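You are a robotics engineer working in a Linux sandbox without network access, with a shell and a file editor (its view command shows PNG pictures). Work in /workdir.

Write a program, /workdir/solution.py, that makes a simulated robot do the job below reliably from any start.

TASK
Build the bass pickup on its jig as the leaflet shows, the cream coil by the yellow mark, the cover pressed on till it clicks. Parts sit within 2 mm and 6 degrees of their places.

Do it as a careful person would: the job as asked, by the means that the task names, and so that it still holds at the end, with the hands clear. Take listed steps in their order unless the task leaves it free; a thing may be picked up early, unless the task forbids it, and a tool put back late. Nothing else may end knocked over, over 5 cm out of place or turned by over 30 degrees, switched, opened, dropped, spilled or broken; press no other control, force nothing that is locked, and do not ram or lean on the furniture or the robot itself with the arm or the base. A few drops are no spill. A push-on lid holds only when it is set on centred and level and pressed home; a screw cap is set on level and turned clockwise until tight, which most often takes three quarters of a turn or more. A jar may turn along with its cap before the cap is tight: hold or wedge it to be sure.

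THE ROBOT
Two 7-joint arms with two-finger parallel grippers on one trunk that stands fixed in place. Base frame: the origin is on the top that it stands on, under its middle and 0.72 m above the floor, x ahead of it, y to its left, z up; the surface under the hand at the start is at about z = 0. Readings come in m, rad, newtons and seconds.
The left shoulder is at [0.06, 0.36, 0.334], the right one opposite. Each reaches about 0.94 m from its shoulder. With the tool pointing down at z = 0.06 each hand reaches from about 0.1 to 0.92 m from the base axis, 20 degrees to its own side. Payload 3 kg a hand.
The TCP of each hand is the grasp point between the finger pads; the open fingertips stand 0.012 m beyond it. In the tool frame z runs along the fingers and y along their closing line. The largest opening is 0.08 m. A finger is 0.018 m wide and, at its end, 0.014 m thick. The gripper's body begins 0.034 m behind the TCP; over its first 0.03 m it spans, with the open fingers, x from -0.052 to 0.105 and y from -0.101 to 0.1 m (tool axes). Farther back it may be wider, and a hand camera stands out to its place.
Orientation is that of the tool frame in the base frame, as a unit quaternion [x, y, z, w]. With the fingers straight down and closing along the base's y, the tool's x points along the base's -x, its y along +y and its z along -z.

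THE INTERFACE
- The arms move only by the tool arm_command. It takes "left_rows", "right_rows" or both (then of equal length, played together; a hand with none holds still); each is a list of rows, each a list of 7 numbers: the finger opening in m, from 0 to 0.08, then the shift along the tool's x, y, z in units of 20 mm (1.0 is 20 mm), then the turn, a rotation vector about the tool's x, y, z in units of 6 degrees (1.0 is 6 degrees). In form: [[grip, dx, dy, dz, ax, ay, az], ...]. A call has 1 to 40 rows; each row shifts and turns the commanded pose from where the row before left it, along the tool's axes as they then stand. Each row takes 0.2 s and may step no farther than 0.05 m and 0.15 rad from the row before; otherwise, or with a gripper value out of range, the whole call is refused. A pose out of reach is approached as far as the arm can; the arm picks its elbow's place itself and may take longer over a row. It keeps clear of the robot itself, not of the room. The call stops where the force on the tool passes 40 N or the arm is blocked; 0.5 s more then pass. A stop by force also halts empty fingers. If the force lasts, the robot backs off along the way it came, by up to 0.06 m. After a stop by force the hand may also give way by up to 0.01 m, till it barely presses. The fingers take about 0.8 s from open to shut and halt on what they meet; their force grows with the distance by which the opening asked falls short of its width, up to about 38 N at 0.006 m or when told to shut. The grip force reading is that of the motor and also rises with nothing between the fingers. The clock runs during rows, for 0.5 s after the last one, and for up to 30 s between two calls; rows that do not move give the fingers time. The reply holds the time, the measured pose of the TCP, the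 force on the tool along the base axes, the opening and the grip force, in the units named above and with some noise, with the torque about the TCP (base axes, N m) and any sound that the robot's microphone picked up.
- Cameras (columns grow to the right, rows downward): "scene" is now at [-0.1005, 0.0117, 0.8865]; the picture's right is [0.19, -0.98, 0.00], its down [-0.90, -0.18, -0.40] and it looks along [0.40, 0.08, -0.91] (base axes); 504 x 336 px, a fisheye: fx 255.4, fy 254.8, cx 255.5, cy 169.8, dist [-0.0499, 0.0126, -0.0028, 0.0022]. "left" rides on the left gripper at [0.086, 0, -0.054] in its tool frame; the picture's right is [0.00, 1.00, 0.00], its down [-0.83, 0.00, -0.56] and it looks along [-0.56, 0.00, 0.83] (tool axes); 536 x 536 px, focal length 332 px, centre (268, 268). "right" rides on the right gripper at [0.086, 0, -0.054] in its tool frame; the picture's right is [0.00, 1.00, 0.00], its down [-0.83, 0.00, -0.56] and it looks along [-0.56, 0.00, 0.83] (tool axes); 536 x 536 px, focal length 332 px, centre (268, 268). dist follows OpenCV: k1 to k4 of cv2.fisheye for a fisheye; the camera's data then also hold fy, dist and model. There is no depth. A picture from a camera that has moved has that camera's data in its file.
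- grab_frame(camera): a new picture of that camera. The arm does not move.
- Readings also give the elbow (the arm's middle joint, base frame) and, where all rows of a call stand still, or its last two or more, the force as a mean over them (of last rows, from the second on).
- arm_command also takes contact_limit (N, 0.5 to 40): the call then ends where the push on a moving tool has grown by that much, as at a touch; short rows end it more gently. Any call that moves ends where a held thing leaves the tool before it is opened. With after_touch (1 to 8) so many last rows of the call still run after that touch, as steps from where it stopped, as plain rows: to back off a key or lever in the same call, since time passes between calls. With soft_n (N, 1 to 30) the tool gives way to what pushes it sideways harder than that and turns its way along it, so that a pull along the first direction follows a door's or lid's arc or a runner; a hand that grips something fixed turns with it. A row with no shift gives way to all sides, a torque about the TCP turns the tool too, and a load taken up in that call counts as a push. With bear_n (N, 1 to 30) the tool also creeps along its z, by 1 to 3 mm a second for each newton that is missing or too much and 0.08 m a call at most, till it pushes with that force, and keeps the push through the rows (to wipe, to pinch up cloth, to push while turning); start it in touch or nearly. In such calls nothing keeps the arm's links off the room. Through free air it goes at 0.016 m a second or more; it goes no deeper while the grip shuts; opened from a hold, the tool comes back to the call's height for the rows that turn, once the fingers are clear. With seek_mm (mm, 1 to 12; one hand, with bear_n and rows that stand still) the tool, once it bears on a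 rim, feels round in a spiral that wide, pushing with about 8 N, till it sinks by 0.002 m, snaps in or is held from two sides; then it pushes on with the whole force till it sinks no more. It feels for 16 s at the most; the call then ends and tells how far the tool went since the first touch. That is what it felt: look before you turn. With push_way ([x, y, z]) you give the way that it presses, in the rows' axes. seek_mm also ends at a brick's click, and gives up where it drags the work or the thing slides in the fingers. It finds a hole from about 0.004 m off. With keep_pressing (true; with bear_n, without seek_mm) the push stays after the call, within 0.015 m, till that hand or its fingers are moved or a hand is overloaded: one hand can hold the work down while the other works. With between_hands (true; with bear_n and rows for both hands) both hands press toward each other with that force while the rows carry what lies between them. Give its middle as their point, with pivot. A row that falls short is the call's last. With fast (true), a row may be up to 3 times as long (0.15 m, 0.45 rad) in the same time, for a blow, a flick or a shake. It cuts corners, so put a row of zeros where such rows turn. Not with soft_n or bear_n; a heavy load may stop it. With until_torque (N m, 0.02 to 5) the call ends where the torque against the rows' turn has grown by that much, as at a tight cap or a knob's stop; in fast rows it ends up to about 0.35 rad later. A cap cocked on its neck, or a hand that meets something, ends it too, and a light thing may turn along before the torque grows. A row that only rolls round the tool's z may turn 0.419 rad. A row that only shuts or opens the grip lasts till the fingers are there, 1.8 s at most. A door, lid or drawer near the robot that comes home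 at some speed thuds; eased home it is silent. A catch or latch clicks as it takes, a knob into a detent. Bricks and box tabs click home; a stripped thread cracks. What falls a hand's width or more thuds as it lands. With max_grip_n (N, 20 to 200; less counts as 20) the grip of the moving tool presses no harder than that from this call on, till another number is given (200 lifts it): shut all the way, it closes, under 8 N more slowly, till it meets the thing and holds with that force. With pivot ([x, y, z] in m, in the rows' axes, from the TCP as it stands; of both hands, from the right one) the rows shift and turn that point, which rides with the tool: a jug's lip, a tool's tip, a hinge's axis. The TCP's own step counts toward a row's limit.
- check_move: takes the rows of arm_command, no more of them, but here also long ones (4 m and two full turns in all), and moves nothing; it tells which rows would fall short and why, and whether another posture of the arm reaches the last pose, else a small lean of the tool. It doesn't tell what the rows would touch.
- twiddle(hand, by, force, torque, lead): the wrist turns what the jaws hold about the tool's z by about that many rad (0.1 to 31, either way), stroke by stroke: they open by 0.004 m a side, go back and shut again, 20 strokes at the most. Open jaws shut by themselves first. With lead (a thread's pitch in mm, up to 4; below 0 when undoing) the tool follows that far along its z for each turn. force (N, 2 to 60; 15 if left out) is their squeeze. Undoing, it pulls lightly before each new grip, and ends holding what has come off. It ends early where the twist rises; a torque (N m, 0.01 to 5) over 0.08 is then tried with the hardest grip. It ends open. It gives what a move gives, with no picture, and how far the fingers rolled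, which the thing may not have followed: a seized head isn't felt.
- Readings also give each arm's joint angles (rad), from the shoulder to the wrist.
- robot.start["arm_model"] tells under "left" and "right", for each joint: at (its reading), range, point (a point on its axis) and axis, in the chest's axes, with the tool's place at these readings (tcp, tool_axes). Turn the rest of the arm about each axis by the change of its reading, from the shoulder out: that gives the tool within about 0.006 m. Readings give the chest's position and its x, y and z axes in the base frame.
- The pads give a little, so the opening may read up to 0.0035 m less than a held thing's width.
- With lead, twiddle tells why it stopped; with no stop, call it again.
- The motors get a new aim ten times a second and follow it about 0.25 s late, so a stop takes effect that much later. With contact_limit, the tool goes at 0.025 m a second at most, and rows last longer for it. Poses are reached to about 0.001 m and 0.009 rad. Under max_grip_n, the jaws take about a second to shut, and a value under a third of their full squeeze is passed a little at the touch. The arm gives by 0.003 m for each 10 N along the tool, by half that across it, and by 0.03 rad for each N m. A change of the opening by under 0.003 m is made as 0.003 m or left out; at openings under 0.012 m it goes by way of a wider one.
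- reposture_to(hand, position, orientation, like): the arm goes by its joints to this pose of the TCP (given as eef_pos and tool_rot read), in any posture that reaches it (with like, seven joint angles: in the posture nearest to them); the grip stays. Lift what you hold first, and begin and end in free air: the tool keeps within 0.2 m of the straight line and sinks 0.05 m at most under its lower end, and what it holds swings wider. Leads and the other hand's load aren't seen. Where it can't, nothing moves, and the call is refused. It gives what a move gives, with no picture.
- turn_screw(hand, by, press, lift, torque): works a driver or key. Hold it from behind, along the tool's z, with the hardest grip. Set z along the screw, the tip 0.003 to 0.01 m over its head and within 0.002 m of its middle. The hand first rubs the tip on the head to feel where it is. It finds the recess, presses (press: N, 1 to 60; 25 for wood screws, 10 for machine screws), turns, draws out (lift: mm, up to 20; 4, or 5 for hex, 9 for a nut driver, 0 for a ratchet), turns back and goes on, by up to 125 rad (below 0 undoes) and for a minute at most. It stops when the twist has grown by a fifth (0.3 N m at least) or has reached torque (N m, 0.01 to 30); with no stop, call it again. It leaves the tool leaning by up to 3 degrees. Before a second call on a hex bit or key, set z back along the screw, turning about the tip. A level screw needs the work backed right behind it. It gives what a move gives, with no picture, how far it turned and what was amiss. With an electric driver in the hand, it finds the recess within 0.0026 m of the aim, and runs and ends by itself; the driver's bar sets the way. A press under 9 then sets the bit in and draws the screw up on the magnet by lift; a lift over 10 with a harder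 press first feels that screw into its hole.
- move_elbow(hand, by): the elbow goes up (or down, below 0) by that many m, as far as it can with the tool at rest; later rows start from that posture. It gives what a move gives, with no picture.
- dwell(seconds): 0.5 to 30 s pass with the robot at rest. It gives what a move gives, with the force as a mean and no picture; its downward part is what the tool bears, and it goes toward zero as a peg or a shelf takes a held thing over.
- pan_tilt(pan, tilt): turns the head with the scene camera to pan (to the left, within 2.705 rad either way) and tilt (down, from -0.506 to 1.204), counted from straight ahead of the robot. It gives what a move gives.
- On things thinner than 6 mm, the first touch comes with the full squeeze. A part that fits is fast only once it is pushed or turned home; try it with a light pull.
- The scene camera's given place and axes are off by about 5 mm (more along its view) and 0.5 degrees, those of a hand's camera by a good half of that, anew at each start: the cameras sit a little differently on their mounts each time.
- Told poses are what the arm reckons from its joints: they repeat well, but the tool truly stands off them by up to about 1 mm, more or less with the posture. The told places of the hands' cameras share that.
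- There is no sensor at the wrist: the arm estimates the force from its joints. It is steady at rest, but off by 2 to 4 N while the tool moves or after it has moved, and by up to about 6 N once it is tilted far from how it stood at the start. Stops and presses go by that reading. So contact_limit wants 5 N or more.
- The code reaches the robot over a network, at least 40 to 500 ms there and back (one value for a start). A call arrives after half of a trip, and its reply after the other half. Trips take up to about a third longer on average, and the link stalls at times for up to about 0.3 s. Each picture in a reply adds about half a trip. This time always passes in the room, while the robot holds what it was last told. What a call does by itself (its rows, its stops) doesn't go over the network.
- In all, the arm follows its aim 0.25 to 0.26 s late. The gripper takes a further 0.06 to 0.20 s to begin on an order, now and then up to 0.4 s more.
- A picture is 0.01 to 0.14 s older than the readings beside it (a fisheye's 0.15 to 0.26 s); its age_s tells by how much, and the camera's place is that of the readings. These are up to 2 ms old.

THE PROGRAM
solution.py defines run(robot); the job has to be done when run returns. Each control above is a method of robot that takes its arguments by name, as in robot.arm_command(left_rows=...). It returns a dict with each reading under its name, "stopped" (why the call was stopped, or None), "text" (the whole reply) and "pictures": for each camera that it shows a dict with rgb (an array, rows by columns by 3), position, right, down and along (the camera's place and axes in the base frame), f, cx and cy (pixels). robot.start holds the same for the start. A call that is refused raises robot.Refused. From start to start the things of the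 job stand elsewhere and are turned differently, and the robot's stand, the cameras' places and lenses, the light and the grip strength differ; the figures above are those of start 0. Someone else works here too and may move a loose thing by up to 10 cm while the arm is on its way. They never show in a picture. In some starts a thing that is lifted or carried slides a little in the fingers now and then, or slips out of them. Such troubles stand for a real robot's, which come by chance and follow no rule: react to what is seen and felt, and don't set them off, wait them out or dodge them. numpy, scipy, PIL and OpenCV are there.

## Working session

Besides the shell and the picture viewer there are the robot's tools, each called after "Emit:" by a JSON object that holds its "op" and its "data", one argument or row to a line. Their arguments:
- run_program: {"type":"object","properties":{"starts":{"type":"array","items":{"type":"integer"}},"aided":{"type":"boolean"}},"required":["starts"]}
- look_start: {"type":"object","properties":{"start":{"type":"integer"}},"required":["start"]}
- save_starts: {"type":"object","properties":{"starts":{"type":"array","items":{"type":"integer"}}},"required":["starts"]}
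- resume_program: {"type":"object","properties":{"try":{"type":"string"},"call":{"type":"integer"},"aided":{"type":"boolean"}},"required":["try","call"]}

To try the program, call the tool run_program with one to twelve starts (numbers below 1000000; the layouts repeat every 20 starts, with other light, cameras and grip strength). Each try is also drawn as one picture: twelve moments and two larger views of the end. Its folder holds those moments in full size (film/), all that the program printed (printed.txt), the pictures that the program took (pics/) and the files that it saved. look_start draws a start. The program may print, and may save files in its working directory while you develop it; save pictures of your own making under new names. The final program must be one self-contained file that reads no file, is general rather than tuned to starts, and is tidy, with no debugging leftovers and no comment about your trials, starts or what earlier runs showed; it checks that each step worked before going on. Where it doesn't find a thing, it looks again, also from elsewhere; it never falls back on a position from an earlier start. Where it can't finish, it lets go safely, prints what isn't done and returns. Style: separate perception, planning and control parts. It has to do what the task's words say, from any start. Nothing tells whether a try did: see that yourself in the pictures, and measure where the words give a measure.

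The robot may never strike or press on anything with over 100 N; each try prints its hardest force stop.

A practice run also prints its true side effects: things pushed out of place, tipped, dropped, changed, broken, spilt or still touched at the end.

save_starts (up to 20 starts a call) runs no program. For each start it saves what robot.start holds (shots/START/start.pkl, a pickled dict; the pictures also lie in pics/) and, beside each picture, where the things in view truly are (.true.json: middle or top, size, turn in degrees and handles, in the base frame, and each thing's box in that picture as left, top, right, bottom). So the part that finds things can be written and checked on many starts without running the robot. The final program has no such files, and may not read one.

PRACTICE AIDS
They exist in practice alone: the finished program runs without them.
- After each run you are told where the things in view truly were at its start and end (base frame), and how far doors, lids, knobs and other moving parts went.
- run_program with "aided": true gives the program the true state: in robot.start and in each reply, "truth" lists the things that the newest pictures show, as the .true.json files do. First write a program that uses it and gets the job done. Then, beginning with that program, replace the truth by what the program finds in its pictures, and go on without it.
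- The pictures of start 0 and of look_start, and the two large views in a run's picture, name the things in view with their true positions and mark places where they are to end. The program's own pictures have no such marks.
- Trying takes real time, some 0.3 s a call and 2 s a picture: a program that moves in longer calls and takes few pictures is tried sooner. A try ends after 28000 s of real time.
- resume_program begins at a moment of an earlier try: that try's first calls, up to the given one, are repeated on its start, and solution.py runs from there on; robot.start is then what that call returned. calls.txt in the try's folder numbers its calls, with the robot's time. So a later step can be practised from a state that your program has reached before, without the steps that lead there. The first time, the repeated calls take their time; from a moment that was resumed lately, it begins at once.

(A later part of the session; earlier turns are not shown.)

View /tmp/m.png

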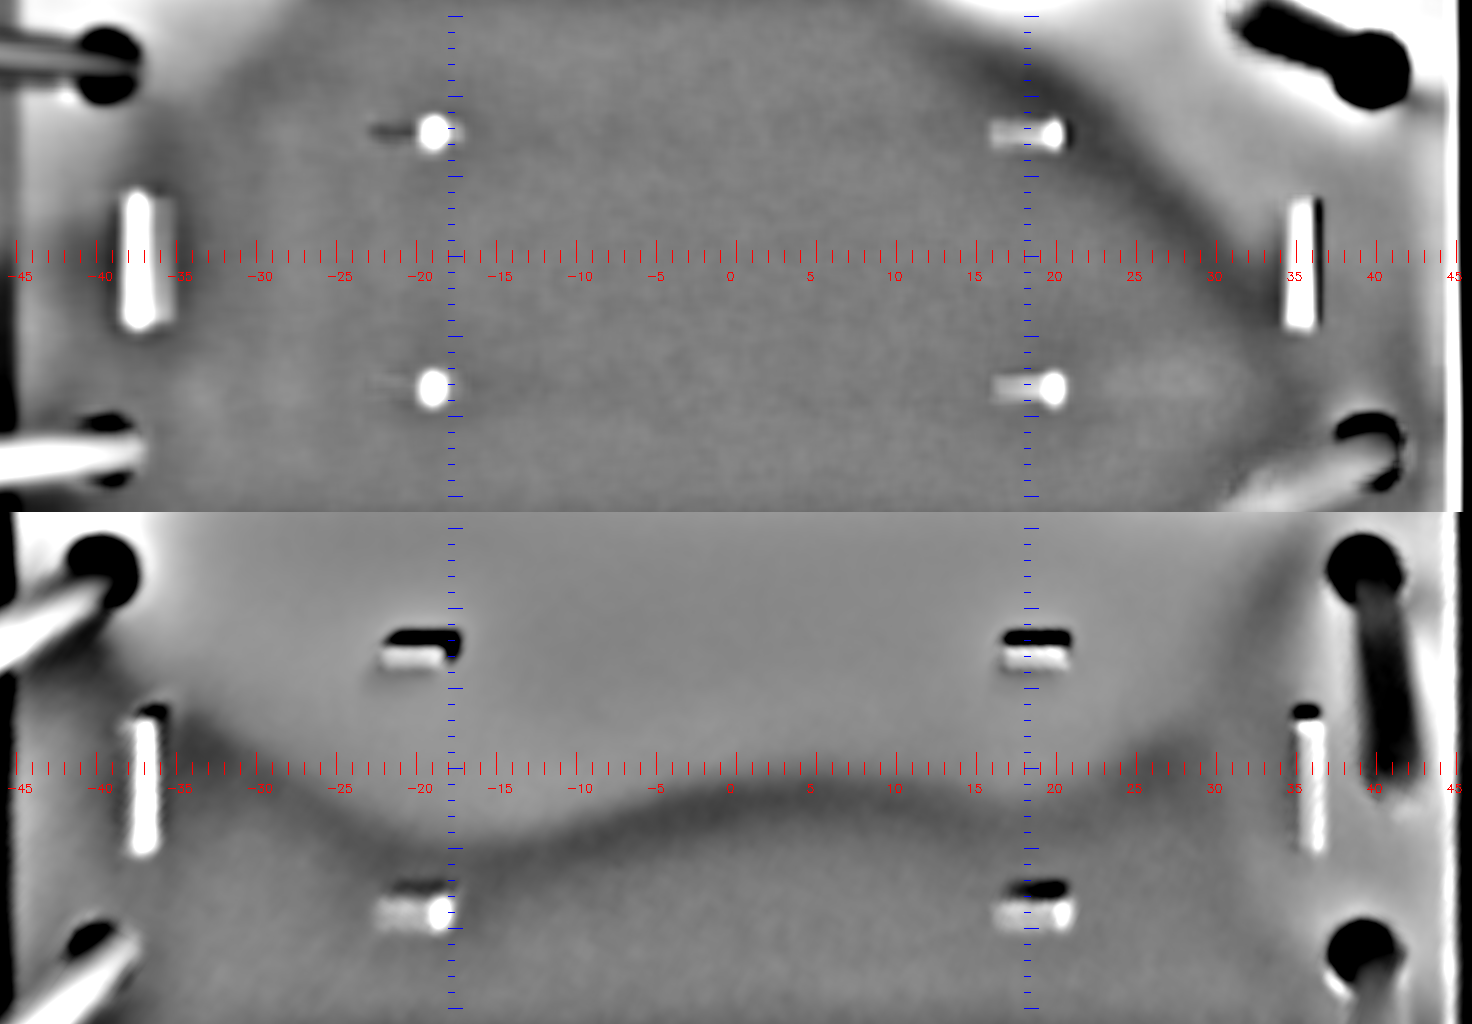

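```bash
cd /workdir && cat src/e_kinematics.py src/f_planning.py; cat dev/build.py
```

```text
# ======================================================================== planning: what the arms reach

class Kinematics:
    """One arm's joints, as the robot describes them."""

    def __init__(self, start, side):
        model = start["arm_model"][side]
        chest = shift(*start["chest position"])
        chest[:3, :3] = np.transpose(start["chest axes"])
        self.zero = np.array(model["at"])
        self.low, self.high = np.transpose(model["range"])
        self.points = carry(chest, model["point"])
        self.axes = unit(np.array(model["axis"]) @ chest[:3, :3].T)
        tool = shift(*model["tcp"])
        tool[:3, :3] = Rotation.from_matrix(np.transpose(model["tool_axes"])).as_matrix()
        self.tool = chest @ tool
        self.shoulder, self.sense = self.points[0], np.sign(self.axes[0, 2])
        self.inward = -np.sign(self.shoulder[1])

    def forward(self, joints):
        """The tool's pose, and a point on each joint's axis with that axis."""
        pose, points, axes = np.eye(4), [], []
        for point, axis, change in zip(self.points, self.axes, joints - self.zero):
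            points.append(carry(pose, point))
            axes.append(pose[:3, :3] @ axis)
            joint = nudge(np.r_[point, axis * change])
            joint[:3, 3] -= joint[:3, :3] @ point
            pose = pose @ joint
        return pose @ self.tool, np.array(points), np.array(axes)

    def bearing(self, point):
        return np.degrees(np.arctan2(point[1] - self.shoulder[1], point[0] - self.shoulder[0]))

    def heading(self, pose):
        """The pose's heading, counted so that it never jumps within the wrist's range."""
        middle = self.bearing(pose[:3, 3]) - self.sense * np.degrees(self.low[6] + self.high[6]) / 2
        return middle + wrap(heading_of(pose) - middle)

    def awkwardness(self, pose):
        """One for each quarter turn of the hand from facing across the table, and more where the arm is folded up."""
        stretch = np.linalg.norm(pose[:2, 3] - self.shoulder[:2])
        return abs(self.heading(pose) - 90 * self.inward) / 90 + max(0.385 - stretch, 0) / 0.015

    def posture(self, pose):
        """Joint angles that reach the pose with the elbow up, or None."""
        bearing = self.bearing(pose[:3, 3])
        base, roll = np.radians([bearing, bearing - self.heading(pose)]) * self.sense
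        margin = np.array([0.1, 0.1, 0.1, 0.06, 0.1, 0.1, 0.15])
        low, high = self.low + margin, self.high - margin
        low[3] = 0.95
        for swing in (0.0, 0.5, -0.5):
            joints = np.array([base - swing, 0.2, swing, 2.2, 0.0, 0.7, roll])
            for _ in range(40):
                reached, points, axes = self.forward(joints)
                twist = cv2.Rodrigues(pose[:3, :3] @ reached[:3, :3].T)[0].ravel()
                error = np.r_[pose[:3, 3] - reached[:3, 3], 0.3 * twist]
                if np.linalg.norm(error) < 1e-4:
                    return joints
                jacobian = np.vstack([np.cross(axes, reached[:3, 3] - points).T, 0.3 * axes.T])
                step = jacobian.T @ np.linalg.solve(jacobian @ jacobian.T + 1e-4 * np.eye(6), error)
                joints = np.clip(joints + step * min(1.0, 0.3 / np.abs(step).max()), low, high)
        return None


# ======================================================================== planning: the leaflet and the bench

@dataclass(eq=False)
class Step:
    """One part of the leaflet. tips: the fingertips' height on the part; floor: how low they may go on the jig;
    release: the opening that lets the part go."""
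    part: Part
    seat: np.ndarray
    tips: float
    floor: float
    release: float


def leaflet():
    lines = [(PLATE, (0, 0, 20), 0.5, 20.3, 56), (BAR, (0, 0, 22), 2, 22.3, 14.3),
             (CREAM, (0, -12, 28), 2, 28.5, 31), (RED, (0, 12, 28), 5, 42, 31)]
    lines += [(part, (x, y, 33), 1.5, 45, 16) for part, y in ((SILVER, -12), (GOLD, 12)) for x in BORES]
    lines += [(COVER, (0, 0, 21), 8, 21, 64)]
    return [Step(part, shift(*np.array(seat) * MM), *np.array(lengths) * MM) for part, seat, *lengths in lines]


DEPTH = 0.215


def backdrop(place):
    """The room beyond the parts, which the hands leave to the leaflets and the microphone."""
    stands = shift(DEPTH) @ turn("y", 24) @ box((0, 100), (-250, 620), (-20, 300))
    return shift(*place) @ np.array([stands, box((165, 215), (-220, -160), (220, 600))])


class Bench:
    """What is known of the things on the table."""

    def __init__(self, shoulders):
        self.shoulders = np.array(shoulders)[:, :2]
        self.jig, self.loose, self.done = None, [], []
        self.backdrop = backdrop(HUB - [0.06, 0])
        self.last_seen, self.misses = {}, []

    @property
    def fitted(self):
        return [Thing(step.part, self.jig.pose @ step.seat) for step in self.done]

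    @property
    def supports(self):
        return [self.jig, *self.fitted, *self.of(*BOARDS)] if self.jig else []

    def of(self, *parts):
        return [thing for thing in self.loose if thing.part in parts]

    def things(self, apart_from=None):
        return self.supports + [thing for thing in self.loose if thing.part not in BOARDS and thing is not apart_from]

    def obstacles(self, apart_from=None):
        return np.concatenate([self.backdrop, boxes_of(self.things(apart_from))])

    def forget(self, thing):
        self.loose.remove(thing)
        self.last_seen[thing.part] = thing.place

    def tick_off(self, step):
        self.done.append(step)
        self._keep_best([step.part], [])

    def accounted_for(self, step):
        """Whether every part of a step's kind that is still to be fitted is known to be away from the step's seat."""
        return sum(distance(thing.pose, self.jig.pose @ step.seat) > 6 * MM for thing in self.of(step.part)) == self.wanted(step.part)

    def doubtful(self, margin):
        return [thing for thing in self.of(*FLAT_PARTS) if thing.part in self.last_seen and thing.score < LOOKS[thing.part].agreement + margin]

    def misses_at(self, thing):
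        return sum(np.linalg.norm(place - thing.place) < 4 * MM for place, _ in self.misses)

    def take_stock(self, views, middle, half):
        """Brings what is known of an area up to date."""
        def inside(thing):
            return np.all(np.abs(thing.place - middle) < half)

        if not views:
            return
        beyond = np.array([max(middle[0] + half[0] - self.jig.place[0] - DEPTH, 0), 0])
        middle, half = middle - beyond / 2, half - beyond / 2
        self.loose = [thing for thing in self.loose if thing.part in BOARDS or not inside(thing)]
        for part in BOARDS + FLAT_PARTS:
            if part in BOARDS or self.wanted(part):
                supports = [thing for thing in self.supports if thing.part is not part]
                others = [thing for thing in self.loose if thing.part not in (part, *BOARDS, *POLES)]
                found = find_part(views, part, middle, half, supports, others, part in self.last_seen and not self.of(part))
                for old in self.of(part):
                    if found and inside(old):
                        old.score = min(old.score, agreement(views, part.edges, old.pose, 1.5) + 0.25)
                self._keep_best([part], [found] if found else [])
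        self._keep_best(POLES, find_poles(views, middle, half, [thing for thing in self.things() if thing not in self.of(*POLES)]))

    def wanted(self, part):
        return (len(BORES) if part in POLES else 1) - sum(step.part is part for step in self.done)

    def _keep_best(self, parts, found):
        fitted = [thing for thing in self.fitted if thing.part in parts]
        sightings = distinct(thing for thing in self.of(*parts) + found if self.misses_at(thing) < 4
                             and all(distance(thing.pose, other.pose) > 12 * MM for other in fitted))
        self.loose = [thing for thing in self.loose if thing.part not in parts]
        for part in parts:
            self.loose += [thing for thing in sightings if thing.part is part][:self.wanted(part)]


# ======================================================================== planning: ways and viewpoints

CRUISE = 0.095
AMPLE = 0.022
HUB = np.array([0.30, 0.0])
TILE, NEARBY, SPOT = np.array([(0.16, 0.17), (0.12, 0.13), (0.06, 0.06)])
WRIST = np.array([0, 0, -0.21])
HAND_RIM = np.array(patch((-15, 15), range(-96, 97, 24), -40) + patch((0,), (-100, 100), -40) + patch((-20, 20), range(-95, 96, 19), -80)
                    + patch((-52, 80, 105), (-21, 0, 21), -50)) * MM


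def elbow_room(bench, kinematics, tool):
    """By how much the hand keeps off the arms' columns and the wrist stays within its arm's range."""
    rim = np.linalg.norm(carry(tool, HAND_RIM)[:, None, :2] - bench.shoulders, axis=-1).min()
    wrist = carry(tool, WRIST)[:2]
    stretch = np.linalg.norm(wrist - kinematics.shoulder[:2])
    return min(rim - 0.095, np.linalg.norm(wrist - bench.shoulders, axis=-1).min() - 0.15, stretch - 0.28, 0.8 - stretch)


def hand_fits(bench, kinematics, tool, obstacles):
    return elbow_room(bench, kinematics, tool) > 0 and separation(tool @ HAND, obstacles).min() > 2 * MM


def glide(kinematics, start, end):
    """Poses from start to end, about a row apart, that turn the way that the wrist can."""
    first, last = (np.r_[pose[:3, 3], kinematics.heading(pose),
                         step_of(inverse(tool_down(pose[:3, 3], heading_of(pose))) @ pose)] for pose in (start, end))
    change = last - first
    count = int(np.ceil(max(np.linalg.norm(change[:3]) / 0.039, np.hypot(change[3], np.degrees(np.linalg.norm(change[4:]))) / 7.7, 1)))
    return [tool_down(state[:3], state[3]) @ nudge(state[4:]) for state in np.linspace(first, last, count + 1)[1:]]


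def routes(bench, kinematics, start, end):
    """Free ways between two poses above the things, the plainest first."""
    def placed(pose, x, y):
        return shift(x - pose[0, 3], y - pose[1, 3]) @ at_height(pose, max(start[2, 3], end[2, 3]))

    obstacles = bench.obstacles()
    allowance = min(elbow_room(bench, kinematics, start), elbow_room(bench, kinematics, end), AMPLE / 2) - MM
    by_hub = [placed(start, *HUB), placed(end, *HUB)]
    by_lane = [placed(start, HUB[0], start[1, 3]), *by_hub, placed(end, HUB[0], end[1, 3])]
    for stops in ([], [placed(end, *start[:2, 3])], [placed(start, *end[:2, 3])], by_hub, by_lane[:-1], by_lane[1:], by_lane):
        route = [pose for a, b in zip([start, *stops], [*stops, end]) for pose in glide(kinematics, a, b)]
        if (min(elbow_room(bench, kinematics, pose) for pose in route) > allowance
                and separation(np.concatenate([pose @ HAND for pose in route]), obstacles).min() > 0):
            yield route


def room_to_swing(bench, kinematics, start, end, held):
    """Whether wrist, hand and load keep well clear of all things while the joints go from one posture to another."""
    carried, swept = np.array([*HAND, *fingers(0.05), *(held.boxes if held else [])]), []
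    for tool, points, _ in map(kinematics.forward, np.linspace(start, end, 9)[1:]):
        swept += [*tool @ carried, shift(*points[5]) @ block(120, 120, -60, 60)]
    return separation(np.array(swept), bench.obstacles()).min() > 0.024


def tiles_around(place):
    """Middles of areas that together cover the table, the nearest first."""
    middles = [HUB + [x, y] for x in (-0.14, 0.1) for y in (-0.5, -0.25, 0, 0.25, 0.5)]
    return sorted(middles, key=lambda middle: np.linalg.norm(middle - place))


def in_sight(eye, points):
    """Which points a hand camera sees well: near, from above and clear of the fingers."""
    x, y, z = carry(inverse(eye), points).T
    span = np.linalg.norm(points - eye[:3, 3], axis=1)
    return (np.abs(x) < 0.74 * z) & (y > -0.74 * z) & (y < np.where(np.abs(x) < 0.3 * z, 0.6, 0.3) * z) & (span < 0.31)


def viewpoints(bench, kinematics, mount, middle, half, views):
    """Tool poses that would add to what the views show of an area, the most telling first."""
    points = Grid(middle, half, 0.02).places.reshape(-1, 2) + 0.01
    points = points[np.linalg.norm(points[:, None] - bench.shoulders, axis=-1).min(1) > 0.12]
    points = np.c_[points, np.full(len(points), 0.015)]
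    counts = sum((in_sight(view.pose, points) for view in views), np.zeros(len(points), int))
    worth = np.array([1, 0.8, 0.5, 0.15, 0])[np.minimum(counts, 4)] / len(points)
    offers, obstacles = [], bench.obstacles()
    for x, y, heading in itertools.product(np.arange(-0.2, 0.21, 0.04), np.arange(-0.24, 0.25, 0.04), range(0, 360, 45)):
        tool = tool_down([*middle + [x, y], min(0.085 + 0.6 * half[0], 0.165)], heading, 12)
        eye = tool @ mount
        if elbow_room(bench, kinematics, tool) > 0.036 and all(distance(eye, view.pose) > 0.07 for view in views):
            ease = 1 - 0.05 * kinematics.awkwardness(tool) - np.linalg.norm(eye[:2, 3] - middle)
            offers.append((worth @ in_sight(eye, points) * ease, tool))
    for gain, tool in sorted(offers, key=lambda offer: -offer[0]):
        if gain > 0.05 and separation(tool @ HAND, obstacles).min() > 0.015 and kinematics.posture(tool) is not None:
            yield tool


def facing_jig(bench, kinematics, swing, pitch):
    """A tool pose for a close look at the jig, swung from the line of its length."""
    heading = 90 * kinematics.inward + wrap(yaw_of(bench.jig.pose) - 90, 180) + swing * kinematics.inward
    tool = tool_down(np.zeros(3), heading, pitch)
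    return shift(*np.r_[bench.jig.place, JIG.height] - carry(tool, [0.02, 0, 0.081])) @ tool


# ======================================================================== planning: grasps and places

TO_JIG, TO_OTHER_HAND, TO_TABLE, ALONG_TABLE = "to the jig", "to the other hand", "to the table", "along the table"


@dataclass
class Grasp:
    """A way to take a thing. basis: the frame on the thing along whose z the hand comes; hold: the tool's pose in it."""
    thing: Thing
    basis: np.ndarray
    hold: np.ndarray
    pitch: float
    width: float
    onward: str
    cost: float
    slant: float = 0.0
    opening: float = 0.0

    def tool(self, back=0.0):
        return self.thing.pose @ self.basis @ raised(self.hold, back)

    def clearance(self, obstacles, opening, margin=0.0):
        """How far the fingers, widened by a margin, keep from the obstacles as they come down and close."""
        swept = np.diag([1 + margin / 0.012, 1, 1, 1]) @ np.concatenate([fingers(self.width), fingers(opening + 2 * margin)])
        return min(separation(self.tool(back) @ swept, obstacles).min() for back in (0, 0.015))


def pinch(heading, along, tips, pitch):
    """A tool pose whose pads meet a part that far along the heading, their lowest corner at the height tips."""
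    sine, cosine = np.sin(np.radians(pitch)), np.cos(np.radians(pitch))
    return turn("z", heading) @ tool_down([along + 8 * MM * sine, 0, tips + FINGERTIP * cosine + 9 * MM * abs(sine)], 0, pitch)


def flat_grasps(thing, tips):
    """Across the width, or across the height of a part that lies on its side.
    A part that is rolled, or held by its very end, has to be laid down and taken anew."""
    part, roll = thing.part, np.degrees(np.arctan2(*thing.pose[2, 1:3]))
    quarter = 90 * round(roll / 90)
    width, height = (part.height, part.width) if thing.on_side else (part.width, part.height)
    shares = [0] * int(abs(roll - quarter) < 12) + [0.5, 1] * int(abs(roll - quarter) > 5)
    for share, heading, along, pitch, lift in itertools.product(shares, (0, 180), range(-45, 46, 9), range(-24, 25, 8), (0, 2, 4, 7)):
        overhang = abs(along) * MM - part.length / 2
        if overhang < 2.5 * MM and tips + lift * MM < height - 3.9 * MM:
            basis = shift(z=part.height / 2) @ turn("x", -quarter - share * (roll - quarter)) @ shift(z=-height / 2)
            onward = TO_TABLE if share or quarter or overhang > -7.5 * MM else TO_JIG
            cost = 3 * (onward == TO_TABLE) + 4 * share + (along / 17) ** 2 + abs(pitch) / 6 + lift / 2
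            yield Grasp(thing, basis, pinch(heading, along * MM, tips + lift * MM, pitch), pitch, width, onward, cost)


def drags(thing):
    """With the shut fingertips on the middle of a flat part's top, to draw it to where the hand has more room."""
    body = thing.boxes[0]
    basis = inverse(thing.pose) @ shift(*body[:3, 3] + UP * np.abs(body[2, 1:3]).sum())
    for heading, pitch in itertools.product(range(0, 360, 15), (-20, 0, 20, 35)):
        hold = tool_down(np.zeros(3), heading, pitch) @ shift(9 * MM * np.sign(pitch), 0, -FINGERTIP)
        yield Grasp(thing, basis, hold, pitch, 0.0, ALONG_TABLE, 10 + abs(pitch) / 10)


def standing_grasps(thing, tips):
    for heading, along, pitch in itertools.product(range(0, 360, 15), (-4, 0, 4), (-24, -12, 0, 12, 24)):
        yield Grasp(thing, np.eye(4), pinch(heading, along * MM, tips, pitch), pitch, thing.part.width, TO_JIG,
                    abs(along) / 3 + abs(pitch) / 6)


def lying_grasps(thing):
    """By one end, for the other hand to take the other end; failing that, anyhow, to lay it down elsewhere."""
    across, lengthwise = thing.part.width, thing.part.height
    ways = [(0, -10, across, across, TO_OTHER_HAND, 3)]
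    ways += [(0, along, across, across, TO_TABLE, 9) for along in (-10, 0, 10)]
    ways += [(way * skew, along, across, across + 0.33 * MM * skew, TO_TABLE, 9 + (skew / 18) ** 2 + abs(along) / 3)
             for way in (-1, 1) for skew in (20, 26, 32) for along in (-3, 0, 3)]
    ways += [(90 + skew, along, lengthwise + abs(skew) / 18 * MM, lengthwise + abs(skew) / 9 * MM, TO_TABLE,
              9 + abs(skew) / 6 + (along / 5) ** 2) for skew in range(-18, 19, 9) for along in (-8, -5, 0, 5, 8)]
    lifts = (0, 2, 3) if thing.pose[2, 3] > 2 * JIG.height else (0,)
    for (skew, along, width, span, onward, cost), heading, pitch, lift in itertools.product(ways, (0, 180), range(-24, 29, 4), lifts):
        if (abs(pitch) <= 8 or onward == TO_TABLE) and not (lift and (pitch or onward != TO_TABLE)):
            yield Grasp(thing, turn("y", -90), pinch(heading + skew, along * MM, (lift - 3.7) * MM, pitch), pitch, width, onward,
                        cost + abs(pitch) / 6 + 2 * lift, span - width)


def squared(held):
    """A pose in the tool frame as the closing fingers leave it: centred and flat on the pads."""
    return shift(held[0, 3], 0, held[2, 3]) @ turn("y", np.degrees(np.arctan2(held[0, 2], held[2, 2])))


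def lowest(boxes):
    return min(corners_of(part_box)[:, 2].min() for part_box in boxes)


def hover(bench, kinematics, tool, height):
    """A pose over a tool pose; where room is tight, it is drawn to the side that has more."""
    lack = np.clip(AMPLE - elbow_room(bench, kinematics, tool), 0, AMPLE)
    options = [shift(*lack * turn("z", way)[:2, 0]) @ at_least(tool, height) for way in range(0, 360, 20)]
    return max(options, key=lambda pose: elbow_room(bench, kinematics, pose))


def letting_go(bench, kinematics, step, held, obstacles):
    """The tool pose that brings a held part as near to its seat as the fingers can go, or None."""
    options = [bench.jig.pose @ step.seat @ turn("z", way) @ inverse(held) for way in (0, 180)]
    for tool in sorted(options, key=kinematics.awkwardness):
        tool = raised(tool, max(step.floor - lowest(tool @ FINGER), 0))
        if (hand_fits(bench, kinematics, tool, obstacles) and separation(tool @ fingers(step.release), obstacles).min() > -0.7 * MM
                and kinematics.posture(tool) is not None):
            return tool
    return None


def drawn_out(bench, kinematics, grasp, obstacles):
    """The tool pose at the end of a drag that gains the hand most room over the thing, or None."""
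    thing = grasp.thing

    def motion(way, length, twist, share=1.0):
        return shift(*thing.place + share * length * turn("z", way)[:2, 0]) @ turn("z", share * twist) @ shift(*-thing.place)

    def worth(drag):
        tools = [motion(*drag) @ tool_down([*thing.place, 0.02], yaw_of(thing.pose) + way) for way in (0, 180)]
        room = max(min(elbow_room(bench, kinematics, tool), separation(tool @ HAND, bench.backdrop).min()) for tool in tools)
        return min(room, 0.03) - 0.1 * drag[1] - 0.1 * MM * abs(drag[2])

    for drag in sorted(itertools.product(range(0, 360, 30), (0.025, 0.05, 0.075), (-35, 0, 35)), key=worth, reverse=True):
        if worth(drag) < worth((0, 0, 0)) + 0.01:
            return None
        if all(separation(raised(moved, 3 * MM) @ thing.boxes, obstacles).min() > 0 and hand_fits(bench, kinematics, moved @ grasp.tool(), obstacles)
               for moved in (motion(*drag, share) for share in (1, 0.7, 0.4))):
            return motion(*drag) @ grasp.tool()
    return None


def leads_on(bench, kinematics, grasp, step, obstacles):
    """Whether there is room for what is to follow a grasp."""
    if grasp.onward == TO_JIG:
        return letting_go(bench, kinematics, step, squared(inverse(grasp.tool()) @ grasp.thing.pose), obstacles) is not None
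    return grasp.onward != ALONG_TABLE or drawn_out(bench, kinematics, grasp, obstacles) is not None


def grasps(bench, kinematics, things, step, aside=False):
    """The grasps that an arm has room for on any of the things, the best first."""
    offers = []
    for thing in things:
        ways = (lying_grasps(thing) if thing.lying else standing_grasps(thing, step.tips) if thing.part in POLES
                else [*flat_grasps(thing, step.tips), *drags(thing)])
        for grasp in ways:
            tool = grasp.tool()
            room = elbow_room(bench, kinematics, tool)
            if room > 0:
                missed = sum(distance(tool, other) < 6 * MM and angle(tool, other) < 25 for _, other in bench.misses)
                cost = grasp.cost + kinematics.awkwardness(tool) + 15 * max(1 - room / AMPLE, 0) ** 2 + 3 * missed + bench.misses_at(thing)
                offers += [(cost + extra, margin * MM, grasp) for margin, extra in ((5, 0), (3, 1), (1.5, 3), (0.3, 6))]
    obstacles = {thing: bench.obstacles(thing) for thing in things}
    for cost, margin, grasp in sorted(offers, key=lambda offer: offer[0]):
        if grasp.opening:
            continue
        opening = grasp.width + grasp.slant + 2 * MM + (2.4 * margin if grasp.width else 0.0)
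        tool, near = grasp.tool(), obstacles[grasp.thing]
        if (grasp.clearance(near, opening, margin) > 0
                and all(hand_fits(bench, kinematics, pose, near) for pose in (tool, grasp.tool(0.03)))):
            grasp.opening, grasp.cost, grasp.onward = opening, cost, TO_TABLE if aside and grasp.width else grasp.onward
            if kinematics.posture(tool) is not None and leads_on(bench, kinematics, grasp, step, near):
                yield grasp


def free_spots(bench, kinematics, held, pitch):
    """Tool poses that lay a held thing on the bare table, the roomiest first."""
    obstacles, offers = bench.obstacles(), []
    for x, y, swing in itertools.product(np.arange(-0.16, 0.13, 0.02), np.arange(-0.18, 0.19, 0.03), (90, 0)):
        tool = tool_down([*HUB + [x, y], 0], swing * kinematics.inward, pitch)
        tool = raised(tool, -min(lowest(tool @ held.boxes), lowest(tool @ FINGER)))
        room = separation(tool @ np.concatenate([held.boxes, fingers(held.part.width + 0.02)]), obstacles[:-1]).min()
        if room > 4 * MM and hand_fits(bench, kinematics, tool, obstacles):
            offers.append((0.05 * np.hypot(x, y) - min(room, 0.03) - min(elbow_room(bench, kinematics, tool), 0.03), tool))
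    return (tool for _, tool in sorted(offers, key=lambda offer: offer[0]) if kinematics.posture(tool) is not None)


import sys,glob
s=''.join(open(f).read() for f in sorted(glob.glob('/workdir/src/*.py')))
for f in sys.argv[1:]: s+='\n'+open(f).read()
open('/workdir/solution.py','w').write(s.rstrip()+'\n')
compile(s,'solution.py','exec')
```

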